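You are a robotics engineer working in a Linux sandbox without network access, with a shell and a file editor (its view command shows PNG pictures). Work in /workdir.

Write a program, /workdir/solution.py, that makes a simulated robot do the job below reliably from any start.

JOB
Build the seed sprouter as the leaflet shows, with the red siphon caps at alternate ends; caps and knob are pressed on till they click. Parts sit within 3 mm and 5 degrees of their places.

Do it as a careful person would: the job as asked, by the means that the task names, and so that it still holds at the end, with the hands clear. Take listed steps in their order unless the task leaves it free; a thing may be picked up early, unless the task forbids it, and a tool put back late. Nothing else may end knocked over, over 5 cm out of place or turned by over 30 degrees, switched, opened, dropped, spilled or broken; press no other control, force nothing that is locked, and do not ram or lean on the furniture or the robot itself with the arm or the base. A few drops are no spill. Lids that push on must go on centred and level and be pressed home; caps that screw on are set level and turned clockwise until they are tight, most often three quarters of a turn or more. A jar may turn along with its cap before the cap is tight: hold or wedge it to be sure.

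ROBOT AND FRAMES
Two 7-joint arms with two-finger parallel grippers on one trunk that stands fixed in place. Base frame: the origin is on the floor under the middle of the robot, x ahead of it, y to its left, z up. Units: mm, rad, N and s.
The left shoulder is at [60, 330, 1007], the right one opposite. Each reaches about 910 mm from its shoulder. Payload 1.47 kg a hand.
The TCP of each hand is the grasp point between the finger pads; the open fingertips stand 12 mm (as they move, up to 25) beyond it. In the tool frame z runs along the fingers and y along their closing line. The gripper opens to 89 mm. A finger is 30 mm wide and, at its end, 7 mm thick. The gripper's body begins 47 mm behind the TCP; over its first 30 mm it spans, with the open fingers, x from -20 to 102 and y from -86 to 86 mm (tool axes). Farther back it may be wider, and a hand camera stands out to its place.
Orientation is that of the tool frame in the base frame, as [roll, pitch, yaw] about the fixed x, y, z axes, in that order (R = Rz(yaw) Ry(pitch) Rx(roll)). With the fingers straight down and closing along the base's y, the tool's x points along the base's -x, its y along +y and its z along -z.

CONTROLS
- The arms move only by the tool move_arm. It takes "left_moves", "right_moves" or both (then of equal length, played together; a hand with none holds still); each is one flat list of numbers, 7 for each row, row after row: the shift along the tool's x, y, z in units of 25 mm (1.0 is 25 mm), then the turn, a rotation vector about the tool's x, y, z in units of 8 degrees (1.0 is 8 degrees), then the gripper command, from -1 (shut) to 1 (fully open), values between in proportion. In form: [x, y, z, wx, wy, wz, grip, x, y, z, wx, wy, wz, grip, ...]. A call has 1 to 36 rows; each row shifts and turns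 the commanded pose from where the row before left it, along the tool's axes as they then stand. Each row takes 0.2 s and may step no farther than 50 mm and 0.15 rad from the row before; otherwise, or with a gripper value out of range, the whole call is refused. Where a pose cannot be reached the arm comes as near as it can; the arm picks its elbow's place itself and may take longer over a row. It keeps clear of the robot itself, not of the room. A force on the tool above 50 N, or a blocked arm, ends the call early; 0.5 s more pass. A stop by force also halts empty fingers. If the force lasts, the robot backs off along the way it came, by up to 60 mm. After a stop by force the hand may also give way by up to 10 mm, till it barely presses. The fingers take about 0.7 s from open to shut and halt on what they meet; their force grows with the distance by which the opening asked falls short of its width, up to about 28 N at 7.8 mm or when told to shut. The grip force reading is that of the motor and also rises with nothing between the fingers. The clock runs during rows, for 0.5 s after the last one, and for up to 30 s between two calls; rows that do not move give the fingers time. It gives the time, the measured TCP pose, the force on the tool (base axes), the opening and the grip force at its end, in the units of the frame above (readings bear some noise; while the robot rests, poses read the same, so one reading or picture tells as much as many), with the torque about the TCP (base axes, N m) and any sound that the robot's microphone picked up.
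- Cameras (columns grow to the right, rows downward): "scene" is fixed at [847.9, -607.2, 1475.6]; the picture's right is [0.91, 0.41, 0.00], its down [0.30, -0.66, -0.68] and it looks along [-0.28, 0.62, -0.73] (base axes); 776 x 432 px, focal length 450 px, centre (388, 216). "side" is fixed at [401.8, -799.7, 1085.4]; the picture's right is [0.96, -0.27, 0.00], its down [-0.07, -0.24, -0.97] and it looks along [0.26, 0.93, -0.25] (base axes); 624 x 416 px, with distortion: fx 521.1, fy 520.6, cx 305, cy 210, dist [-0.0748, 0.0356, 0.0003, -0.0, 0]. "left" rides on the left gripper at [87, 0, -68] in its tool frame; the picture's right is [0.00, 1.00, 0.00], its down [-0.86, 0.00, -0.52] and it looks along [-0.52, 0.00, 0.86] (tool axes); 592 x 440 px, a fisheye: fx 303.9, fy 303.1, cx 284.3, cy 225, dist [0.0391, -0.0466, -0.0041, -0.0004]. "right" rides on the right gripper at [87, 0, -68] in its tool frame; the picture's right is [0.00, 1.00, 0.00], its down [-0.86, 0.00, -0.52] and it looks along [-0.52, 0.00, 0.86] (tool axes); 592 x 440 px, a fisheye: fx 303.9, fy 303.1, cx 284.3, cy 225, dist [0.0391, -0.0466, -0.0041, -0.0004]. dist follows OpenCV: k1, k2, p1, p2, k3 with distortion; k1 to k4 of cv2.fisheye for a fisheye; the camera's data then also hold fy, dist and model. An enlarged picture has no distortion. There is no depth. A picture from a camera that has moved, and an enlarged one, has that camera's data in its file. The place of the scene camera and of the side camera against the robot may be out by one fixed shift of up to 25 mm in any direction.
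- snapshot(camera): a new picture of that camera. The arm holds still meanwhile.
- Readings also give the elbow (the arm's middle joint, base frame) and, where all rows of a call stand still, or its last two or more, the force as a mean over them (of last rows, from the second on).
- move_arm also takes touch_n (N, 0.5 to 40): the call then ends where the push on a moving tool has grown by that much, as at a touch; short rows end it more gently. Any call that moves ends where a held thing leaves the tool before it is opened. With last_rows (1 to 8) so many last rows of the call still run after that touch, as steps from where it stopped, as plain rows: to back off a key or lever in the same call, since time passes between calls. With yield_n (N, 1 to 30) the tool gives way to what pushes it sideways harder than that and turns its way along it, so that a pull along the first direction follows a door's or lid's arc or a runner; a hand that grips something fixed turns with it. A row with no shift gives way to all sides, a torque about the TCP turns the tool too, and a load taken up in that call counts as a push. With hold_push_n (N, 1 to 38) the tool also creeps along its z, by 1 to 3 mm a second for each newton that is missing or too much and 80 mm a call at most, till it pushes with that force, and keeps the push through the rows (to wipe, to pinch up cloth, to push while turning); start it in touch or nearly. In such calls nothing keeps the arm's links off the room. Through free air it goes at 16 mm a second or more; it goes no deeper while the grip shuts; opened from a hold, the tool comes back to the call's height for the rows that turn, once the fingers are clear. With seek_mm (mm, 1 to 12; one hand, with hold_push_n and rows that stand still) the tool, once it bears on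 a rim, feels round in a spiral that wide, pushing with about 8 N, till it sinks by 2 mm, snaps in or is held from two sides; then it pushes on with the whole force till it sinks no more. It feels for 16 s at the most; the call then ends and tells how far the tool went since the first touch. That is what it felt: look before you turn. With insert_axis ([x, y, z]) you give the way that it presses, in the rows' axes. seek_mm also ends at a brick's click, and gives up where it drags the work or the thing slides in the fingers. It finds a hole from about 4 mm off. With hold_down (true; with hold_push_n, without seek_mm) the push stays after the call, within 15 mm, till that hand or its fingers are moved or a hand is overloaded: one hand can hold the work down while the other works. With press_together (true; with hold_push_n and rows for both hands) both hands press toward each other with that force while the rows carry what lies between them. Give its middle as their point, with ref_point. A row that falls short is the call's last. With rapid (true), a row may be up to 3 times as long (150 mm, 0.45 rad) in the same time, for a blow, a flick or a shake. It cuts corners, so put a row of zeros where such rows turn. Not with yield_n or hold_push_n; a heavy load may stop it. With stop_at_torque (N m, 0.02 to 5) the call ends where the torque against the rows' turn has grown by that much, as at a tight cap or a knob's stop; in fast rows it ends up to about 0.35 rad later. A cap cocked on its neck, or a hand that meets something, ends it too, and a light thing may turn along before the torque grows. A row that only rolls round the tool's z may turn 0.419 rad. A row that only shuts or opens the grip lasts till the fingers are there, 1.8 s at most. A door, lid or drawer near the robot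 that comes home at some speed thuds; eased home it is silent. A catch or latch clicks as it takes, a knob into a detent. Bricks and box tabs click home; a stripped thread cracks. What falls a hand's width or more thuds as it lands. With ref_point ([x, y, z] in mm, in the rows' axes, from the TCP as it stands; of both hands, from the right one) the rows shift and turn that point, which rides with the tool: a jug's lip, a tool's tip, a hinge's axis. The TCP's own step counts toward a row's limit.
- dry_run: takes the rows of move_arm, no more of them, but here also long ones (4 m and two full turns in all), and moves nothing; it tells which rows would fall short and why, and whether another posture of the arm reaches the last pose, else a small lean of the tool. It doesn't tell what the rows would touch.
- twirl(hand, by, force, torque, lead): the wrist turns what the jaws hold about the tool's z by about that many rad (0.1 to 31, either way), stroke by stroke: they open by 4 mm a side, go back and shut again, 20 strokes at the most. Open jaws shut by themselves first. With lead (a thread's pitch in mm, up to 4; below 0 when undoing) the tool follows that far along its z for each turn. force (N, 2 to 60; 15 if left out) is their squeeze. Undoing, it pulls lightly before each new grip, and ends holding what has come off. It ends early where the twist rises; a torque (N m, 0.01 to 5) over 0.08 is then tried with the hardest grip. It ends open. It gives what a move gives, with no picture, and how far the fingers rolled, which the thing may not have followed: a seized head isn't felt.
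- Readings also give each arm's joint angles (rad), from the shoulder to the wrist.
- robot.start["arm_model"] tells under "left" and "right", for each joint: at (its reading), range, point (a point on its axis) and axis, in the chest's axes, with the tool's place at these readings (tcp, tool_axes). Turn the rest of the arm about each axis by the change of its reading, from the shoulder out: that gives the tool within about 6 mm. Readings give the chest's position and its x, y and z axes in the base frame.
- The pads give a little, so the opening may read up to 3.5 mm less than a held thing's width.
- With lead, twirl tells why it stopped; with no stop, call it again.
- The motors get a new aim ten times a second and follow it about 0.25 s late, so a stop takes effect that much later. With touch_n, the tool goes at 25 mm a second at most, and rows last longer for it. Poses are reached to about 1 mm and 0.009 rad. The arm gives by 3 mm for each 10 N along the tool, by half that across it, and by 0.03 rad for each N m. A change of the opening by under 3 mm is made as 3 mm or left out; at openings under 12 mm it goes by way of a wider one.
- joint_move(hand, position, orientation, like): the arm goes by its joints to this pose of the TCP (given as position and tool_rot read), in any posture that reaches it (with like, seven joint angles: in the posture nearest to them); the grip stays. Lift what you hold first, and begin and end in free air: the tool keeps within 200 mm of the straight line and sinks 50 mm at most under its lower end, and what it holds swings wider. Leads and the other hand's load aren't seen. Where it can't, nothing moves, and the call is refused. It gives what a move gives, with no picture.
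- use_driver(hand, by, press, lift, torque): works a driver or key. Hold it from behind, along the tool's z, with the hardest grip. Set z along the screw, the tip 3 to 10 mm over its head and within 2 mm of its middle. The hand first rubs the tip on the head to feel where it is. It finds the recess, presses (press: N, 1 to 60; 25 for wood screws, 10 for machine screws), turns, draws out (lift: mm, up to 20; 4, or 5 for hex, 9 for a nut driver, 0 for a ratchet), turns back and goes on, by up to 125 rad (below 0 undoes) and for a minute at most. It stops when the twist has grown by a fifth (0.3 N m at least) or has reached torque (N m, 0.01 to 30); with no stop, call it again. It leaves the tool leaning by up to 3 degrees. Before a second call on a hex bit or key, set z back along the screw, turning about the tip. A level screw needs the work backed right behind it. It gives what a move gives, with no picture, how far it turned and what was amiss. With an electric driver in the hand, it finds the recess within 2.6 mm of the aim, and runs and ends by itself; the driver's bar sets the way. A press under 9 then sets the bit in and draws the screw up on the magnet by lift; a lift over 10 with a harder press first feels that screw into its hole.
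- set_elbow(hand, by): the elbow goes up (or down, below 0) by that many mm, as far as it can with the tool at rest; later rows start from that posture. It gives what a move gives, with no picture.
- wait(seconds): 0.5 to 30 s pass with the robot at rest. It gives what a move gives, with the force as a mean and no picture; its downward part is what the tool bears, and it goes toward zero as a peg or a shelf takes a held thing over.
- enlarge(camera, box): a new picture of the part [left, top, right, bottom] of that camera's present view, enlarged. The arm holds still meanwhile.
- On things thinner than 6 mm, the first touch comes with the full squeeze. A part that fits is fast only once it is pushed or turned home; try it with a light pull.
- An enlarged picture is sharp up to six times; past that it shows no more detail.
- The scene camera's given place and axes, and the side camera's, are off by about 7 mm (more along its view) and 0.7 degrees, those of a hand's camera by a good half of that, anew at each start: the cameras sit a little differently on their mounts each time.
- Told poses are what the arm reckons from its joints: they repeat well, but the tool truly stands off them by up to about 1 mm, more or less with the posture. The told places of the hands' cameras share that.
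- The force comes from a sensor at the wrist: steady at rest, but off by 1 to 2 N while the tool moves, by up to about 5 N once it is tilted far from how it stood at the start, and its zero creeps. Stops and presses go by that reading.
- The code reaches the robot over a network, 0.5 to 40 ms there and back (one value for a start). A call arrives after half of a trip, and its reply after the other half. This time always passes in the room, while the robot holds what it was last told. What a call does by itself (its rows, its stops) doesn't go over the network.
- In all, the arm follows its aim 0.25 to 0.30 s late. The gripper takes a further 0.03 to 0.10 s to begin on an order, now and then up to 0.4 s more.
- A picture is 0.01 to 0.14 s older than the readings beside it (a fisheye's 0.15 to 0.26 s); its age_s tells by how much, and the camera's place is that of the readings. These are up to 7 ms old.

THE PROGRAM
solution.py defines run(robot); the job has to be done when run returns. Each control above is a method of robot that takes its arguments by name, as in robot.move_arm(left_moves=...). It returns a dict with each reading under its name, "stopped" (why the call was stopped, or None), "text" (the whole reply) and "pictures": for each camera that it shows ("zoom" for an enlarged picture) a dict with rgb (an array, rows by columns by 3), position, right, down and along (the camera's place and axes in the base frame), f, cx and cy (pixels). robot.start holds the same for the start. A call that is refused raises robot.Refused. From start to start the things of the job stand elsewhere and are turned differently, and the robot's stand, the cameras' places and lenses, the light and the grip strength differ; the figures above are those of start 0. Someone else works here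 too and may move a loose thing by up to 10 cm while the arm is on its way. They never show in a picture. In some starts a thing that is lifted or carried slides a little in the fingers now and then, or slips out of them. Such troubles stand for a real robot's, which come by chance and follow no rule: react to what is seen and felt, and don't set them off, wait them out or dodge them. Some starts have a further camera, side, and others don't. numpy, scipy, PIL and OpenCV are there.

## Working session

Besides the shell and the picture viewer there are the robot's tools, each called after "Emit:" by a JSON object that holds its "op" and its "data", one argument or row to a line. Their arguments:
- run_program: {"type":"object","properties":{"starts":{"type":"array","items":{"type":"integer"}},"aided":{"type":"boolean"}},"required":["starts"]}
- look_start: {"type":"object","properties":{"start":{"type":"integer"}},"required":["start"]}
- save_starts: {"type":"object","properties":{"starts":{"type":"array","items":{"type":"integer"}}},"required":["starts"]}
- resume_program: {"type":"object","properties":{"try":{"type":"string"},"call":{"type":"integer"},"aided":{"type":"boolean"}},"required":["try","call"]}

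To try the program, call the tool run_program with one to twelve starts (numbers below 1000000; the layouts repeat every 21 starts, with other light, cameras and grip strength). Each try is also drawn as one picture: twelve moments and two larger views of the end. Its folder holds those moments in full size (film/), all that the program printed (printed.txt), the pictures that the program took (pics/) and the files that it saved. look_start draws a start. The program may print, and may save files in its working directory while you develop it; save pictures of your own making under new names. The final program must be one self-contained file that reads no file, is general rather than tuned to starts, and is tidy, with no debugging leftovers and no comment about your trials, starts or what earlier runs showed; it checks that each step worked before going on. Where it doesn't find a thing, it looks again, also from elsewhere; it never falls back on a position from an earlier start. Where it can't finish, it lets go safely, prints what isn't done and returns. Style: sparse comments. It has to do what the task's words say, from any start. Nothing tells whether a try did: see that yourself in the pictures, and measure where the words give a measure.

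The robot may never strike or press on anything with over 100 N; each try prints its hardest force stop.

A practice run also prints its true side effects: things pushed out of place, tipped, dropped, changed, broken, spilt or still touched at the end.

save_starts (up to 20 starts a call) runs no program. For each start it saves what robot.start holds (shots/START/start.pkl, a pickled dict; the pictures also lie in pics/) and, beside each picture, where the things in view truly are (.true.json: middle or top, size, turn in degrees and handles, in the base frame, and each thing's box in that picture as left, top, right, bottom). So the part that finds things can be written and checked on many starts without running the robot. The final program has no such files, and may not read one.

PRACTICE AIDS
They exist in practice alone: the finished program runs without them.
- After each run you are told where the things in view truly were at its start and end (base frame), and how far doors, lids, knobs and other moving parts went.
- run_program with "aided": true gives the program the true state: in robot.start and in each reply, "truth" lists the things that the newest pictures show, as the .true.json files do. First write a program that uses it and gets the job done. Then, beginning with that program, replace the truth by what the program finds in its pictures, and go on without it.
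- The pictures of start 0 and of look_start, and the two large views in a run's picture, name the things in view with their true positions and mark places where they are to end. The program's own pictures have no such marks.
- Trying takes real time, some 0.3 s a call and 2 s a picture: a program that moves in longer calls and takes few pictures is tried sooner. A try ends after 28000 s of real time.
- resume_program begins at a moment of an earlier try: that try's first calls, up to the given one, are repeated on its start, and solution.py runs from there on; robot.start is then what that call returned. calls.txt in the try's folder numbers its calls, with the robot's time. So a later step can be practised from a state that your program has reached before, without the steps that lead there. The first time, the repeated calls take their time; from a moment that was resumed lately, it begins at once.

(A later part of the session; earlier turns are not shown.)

View /workdir/runs/078_start271/film.png

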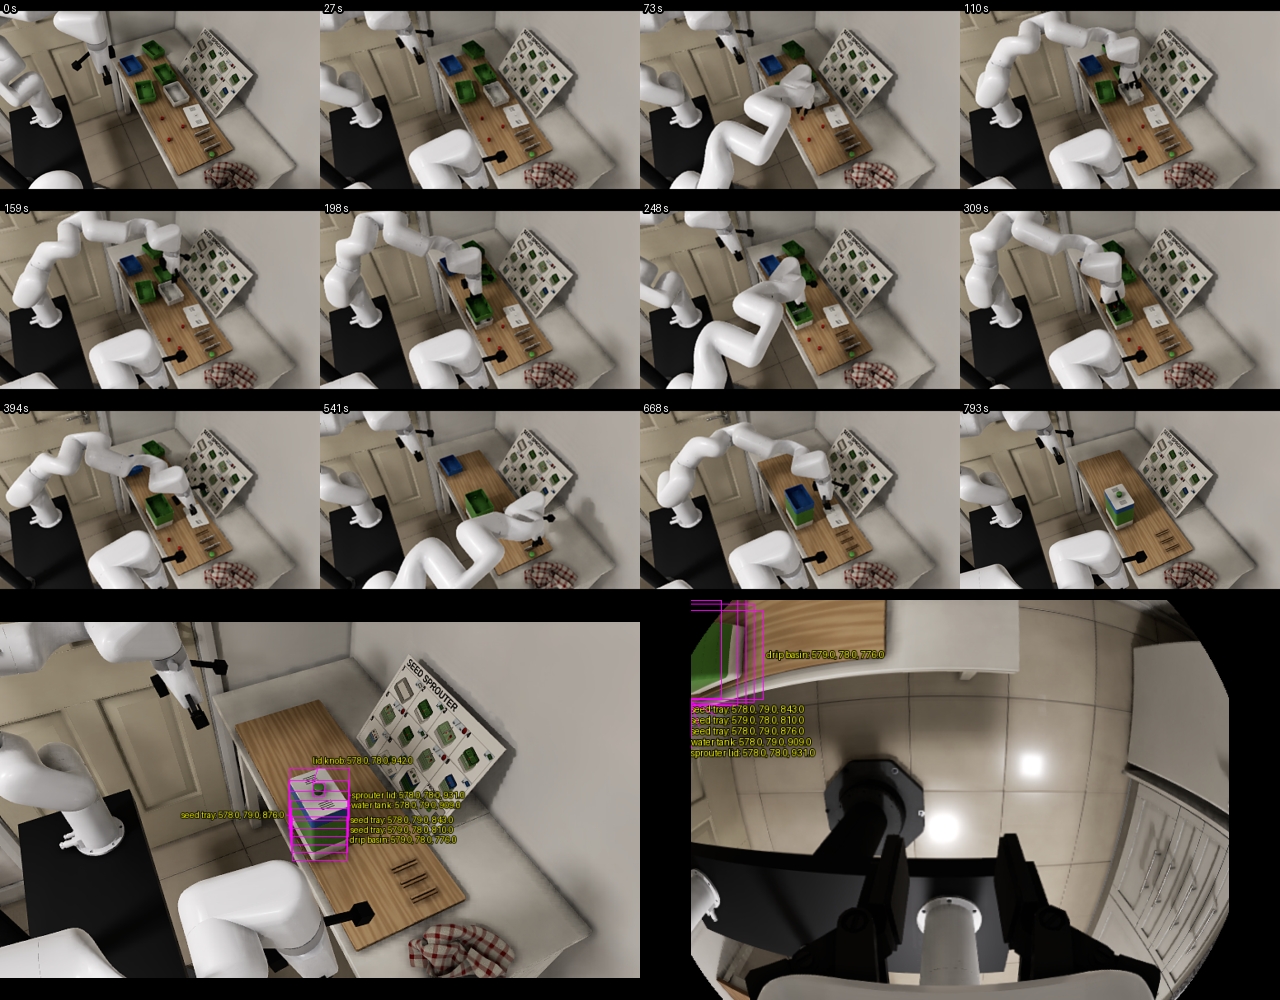

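View /workdir/runs/078_start273/film.png

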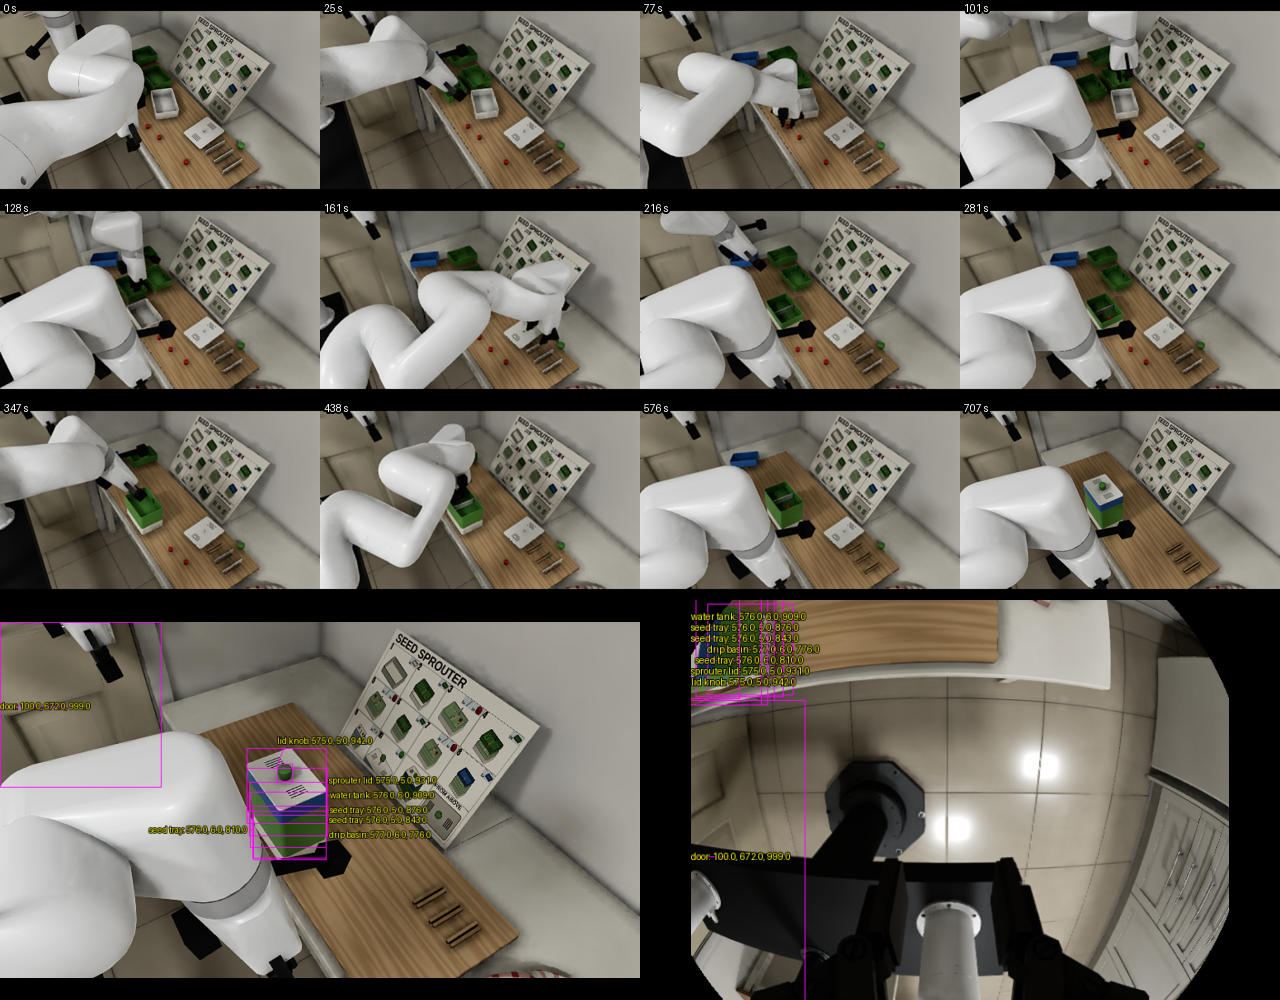

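```bash
cd /workdir; sed -n 1255,1275p solution.py; sed -n 1470,1500p solution.py
```

```text
class Job:
    def __init__(self, robot):
        self.robot = robot
        self.arms = [Arm(robot, "right"), Arm(robot, "left")]
        self.scene = Scene()
        self.done = []
        self.doubtful = []
        self.footing = None

    # Moving.

    def go(self, arm, T):
        if not arm.load and arm.gap > arm.opening + 20:
            arm.grip(arm.opening)
        way = self.scene.route(arm, T) if self.scene.board is not None else arm.sweep(arm.aim, T)
        if arm.follow(way):
            raise Trouble(f"the {arm.name} hand was stopped on its way")

    def go_home(self, arm):
        if np.linalg.norm(arm.aim[:3, 3] - arm.home[:3, 3]) > 20:
        T = part.pose @ G
        arm.align(shifted(T, aside + UP * rise), 0.8)
        low = shape.round or shape in (LID, FLAT_DIVIDER)
        if arm.lower(rise - 8 * low, 6, 5):
            raise Trouble(f"the fingers did not come down beside the {shape.name}")
        if shape is FLAT_DIVIDER:
            arm.lower(18, 3, 1.5)
            arm.shift(-UP * 2.5)
        elif low:
            depth = lowest_tip(T) - part.pose[2, 3] - (LID.height if shape is LID else 0)
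            if not arm.lower(depth + 19, 3, 1.5):
                raise Trouble(f"the {shape.name} does not rest where it seemed to")
            felt = arm.tcp[2, 3] + depth - T[2, 3]
            if shape is CAP and scene.on_board(part) and abs(felt) < 6:
                arm.ground = part.pose[2, 3] + felt
                self.refit(arm, part, view)
            T = at_height(part.pose @ G, T[2, 3] + felt)
            for share in (1, 0) if aside.any() else (0,):
                arm.align(shifted(T, aside * share), 0.8, step=3)
        arm.grip(0)
        if not arm.holds(shape):
            arm.grip(shape.opening)
            raise Trouble(f"the fingers missed the {shape.name}")
        miss = offset(arm.tcp, part.pose @ G)
        arm.load, arm.held = part, nudge(miss * (1, 0, 1, 0, 1, 0)) @ inv(G)
        if arm.follow([shifted(arm.aim, aside + UP * h) for h in (3, LIFT + 10 * (shape is DIVIDER))], step=10):
            raise Trouble(f"the {shape.name} did not come up")

    def prepare(self, part, targets, regrasp=True):
        """Gets a part ready to be brought to one of the targets; gives the arm, the grasp and the tool's last pose."""
        scene, looked, upright = self.scene, [], regrasp and part.shape.round
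```

```bash
cd /workdir/runs; for s in 271 273; do echo "== $s"; ls 078_start$s/pics | grep png | sed 's/.png//' | tr '\n' ' '; echo; done
```

```text
== 271
000_left 000_right 000_scene 000_side 006_zoom 007_left 008_left 012_zoom 013_right 014_right 016_right 020_left 023_left 025_left 027_left 030_left 036_zoom 038_zoom 040_zoom 050_zoom 060_zoom 063_left 069_right 071_right 075_left 077_left 079_left 081_left 084_left 087_zoom 090_left 097_left 104_zoom 106_zoom 108_zoom 112_left 119_left 131_zoom 136_zoom 139_zoom 146_zoom 147_zoom 156_zoom 159_zoom 161_zoom 170_zoom 171_zoom 187_zoom 189_zoom 191_zoom 195_left 201_left 215_zoom 219_zoom 222_zoom 229_right 232_right 235_left 237_left 239_left 241_left 243_left 246_zoom 251_zoom 255_zoom 261_zoom 262_zoom 273_zoom 278_zoom 280_zoom 288_zoom 289_zoom 305_zoom 307_zoom 309_zoom 312_left 319_left 332_zoom 336_zoom 339_zoom 345_zoom 346_zoom 357_zoom 360_zoom 362_zoom 370_zoom 371_zoom 385_zoom 387_zoom 389_zoom 392_left 399_left 407_zoom 410_zoom 414_zoom 416_zoom 419_left 426_left 431_zoom 433_zoom 437_left 444_left 455_zoom 459_zoom 462_zoom 471_zoom 472_zoom 488_zoom 492_zoom 
== 273
000_left 000_right 000_scene 000_side 006_zoom 007_left 008_left 012_zoom 013_right 014_right 016_right 019_right 023_left 025_left 027_left 030_left 036_zoom 038_zoom 040_zoom 049_zoom 057_zoom 061_left 068_left 076_zoom 078_zoom 080_zoom 084_left 091_left 104_zoom 108_zoom 111_zoom 118_zoom 119_zoom 128_zoom 133_zoom 138_right 140_right 142_right 146_left 148_left 150_left 152_left 157_zoom 159_zoom 167_zoom 168_zoom 184_zoom 188_zoom 190_zoom 194_left 200_left 211_zoom 215_zoom 218_zoom 225_right 227_right 230_right 233_left 235_left 237_left 239_left 243_zoom 246_zoom 249_zoom 255_zoom 256_zoom 264_zoom 267_zoom 269_zoom 277_zoom 278_zoom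 300_zoom 304_zoom 306_zoom 309_left 315_left 327_zoom 330_zoom 333_zoom 341_zoom 342_zoom 350_zoom 352_zoom 354_zoom 363_zoom 364_zoom 379_zoom 383_zoom 385_zoom 388_left 394_left 405_zoom 408_zoom 410_zoom 413_right 421_right 430_zoom 432_zoom 434_zoom 442_zoom 443_zoom 463_zoom 466_zoom 
```

```bash
cd /workdir/runs; python3 - <<'E'
from PIL import Image, ImageDraw
items=[("078_start271",n) for n in ("222_zoom","229_right","232_right","246_zoom")]+[("078_start273",n) for n in ("218_zoom","225_right","230_right","243_zoom")]
W,H=420,320
im=Image.new("RGB",(W*4,H*2))
for i,(d,n) in enumerate(items):
    p=Image.open(f"{d}/pics/{n}.png").convert("RGB"); p.thumbnail((W,H))
    ImageDraw.Draw(p).text((4,4),d[-3:]+" "+n,fill=(255,255,0))
    im.paste(p,((i%4)*W,(i//4)*H))
im.save("/tmp/stops.png")
E
```

```text
(no output)
```

View /tmp/stops.png

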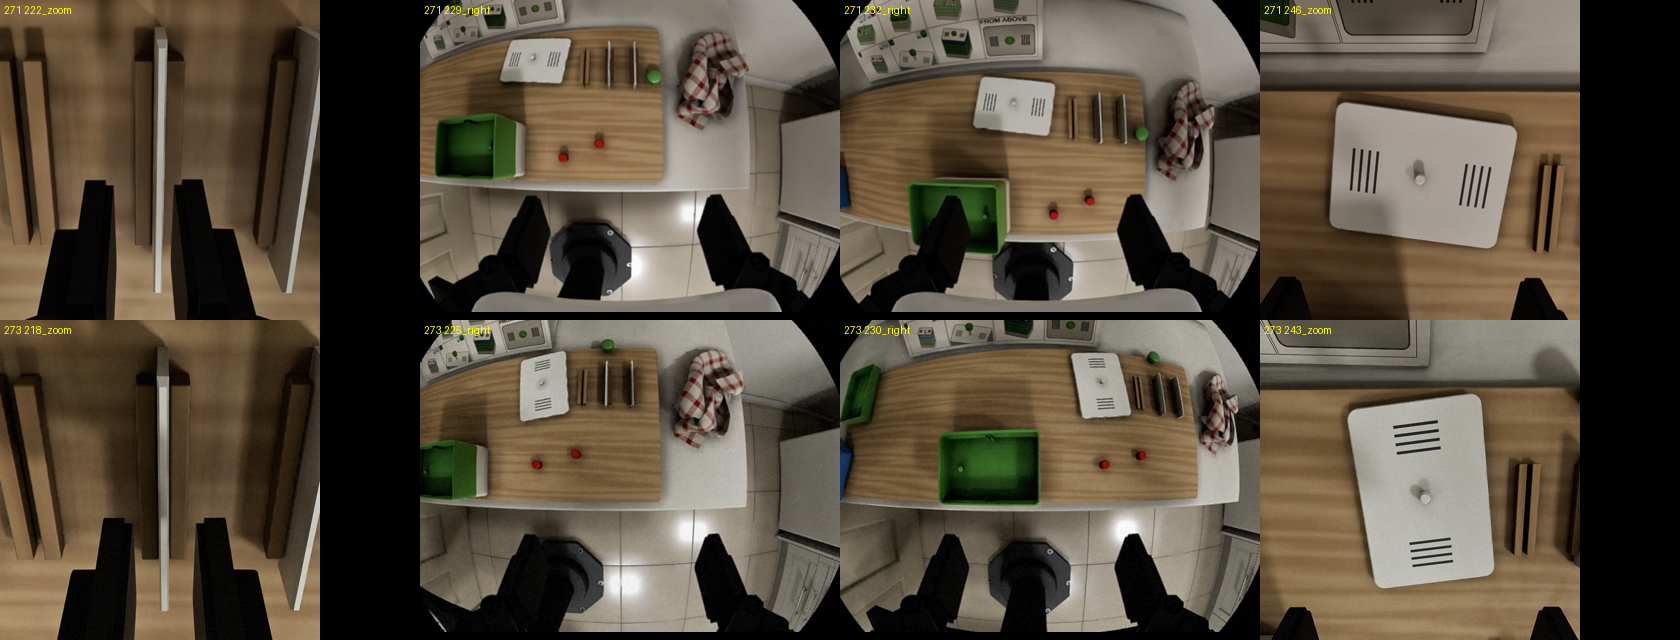

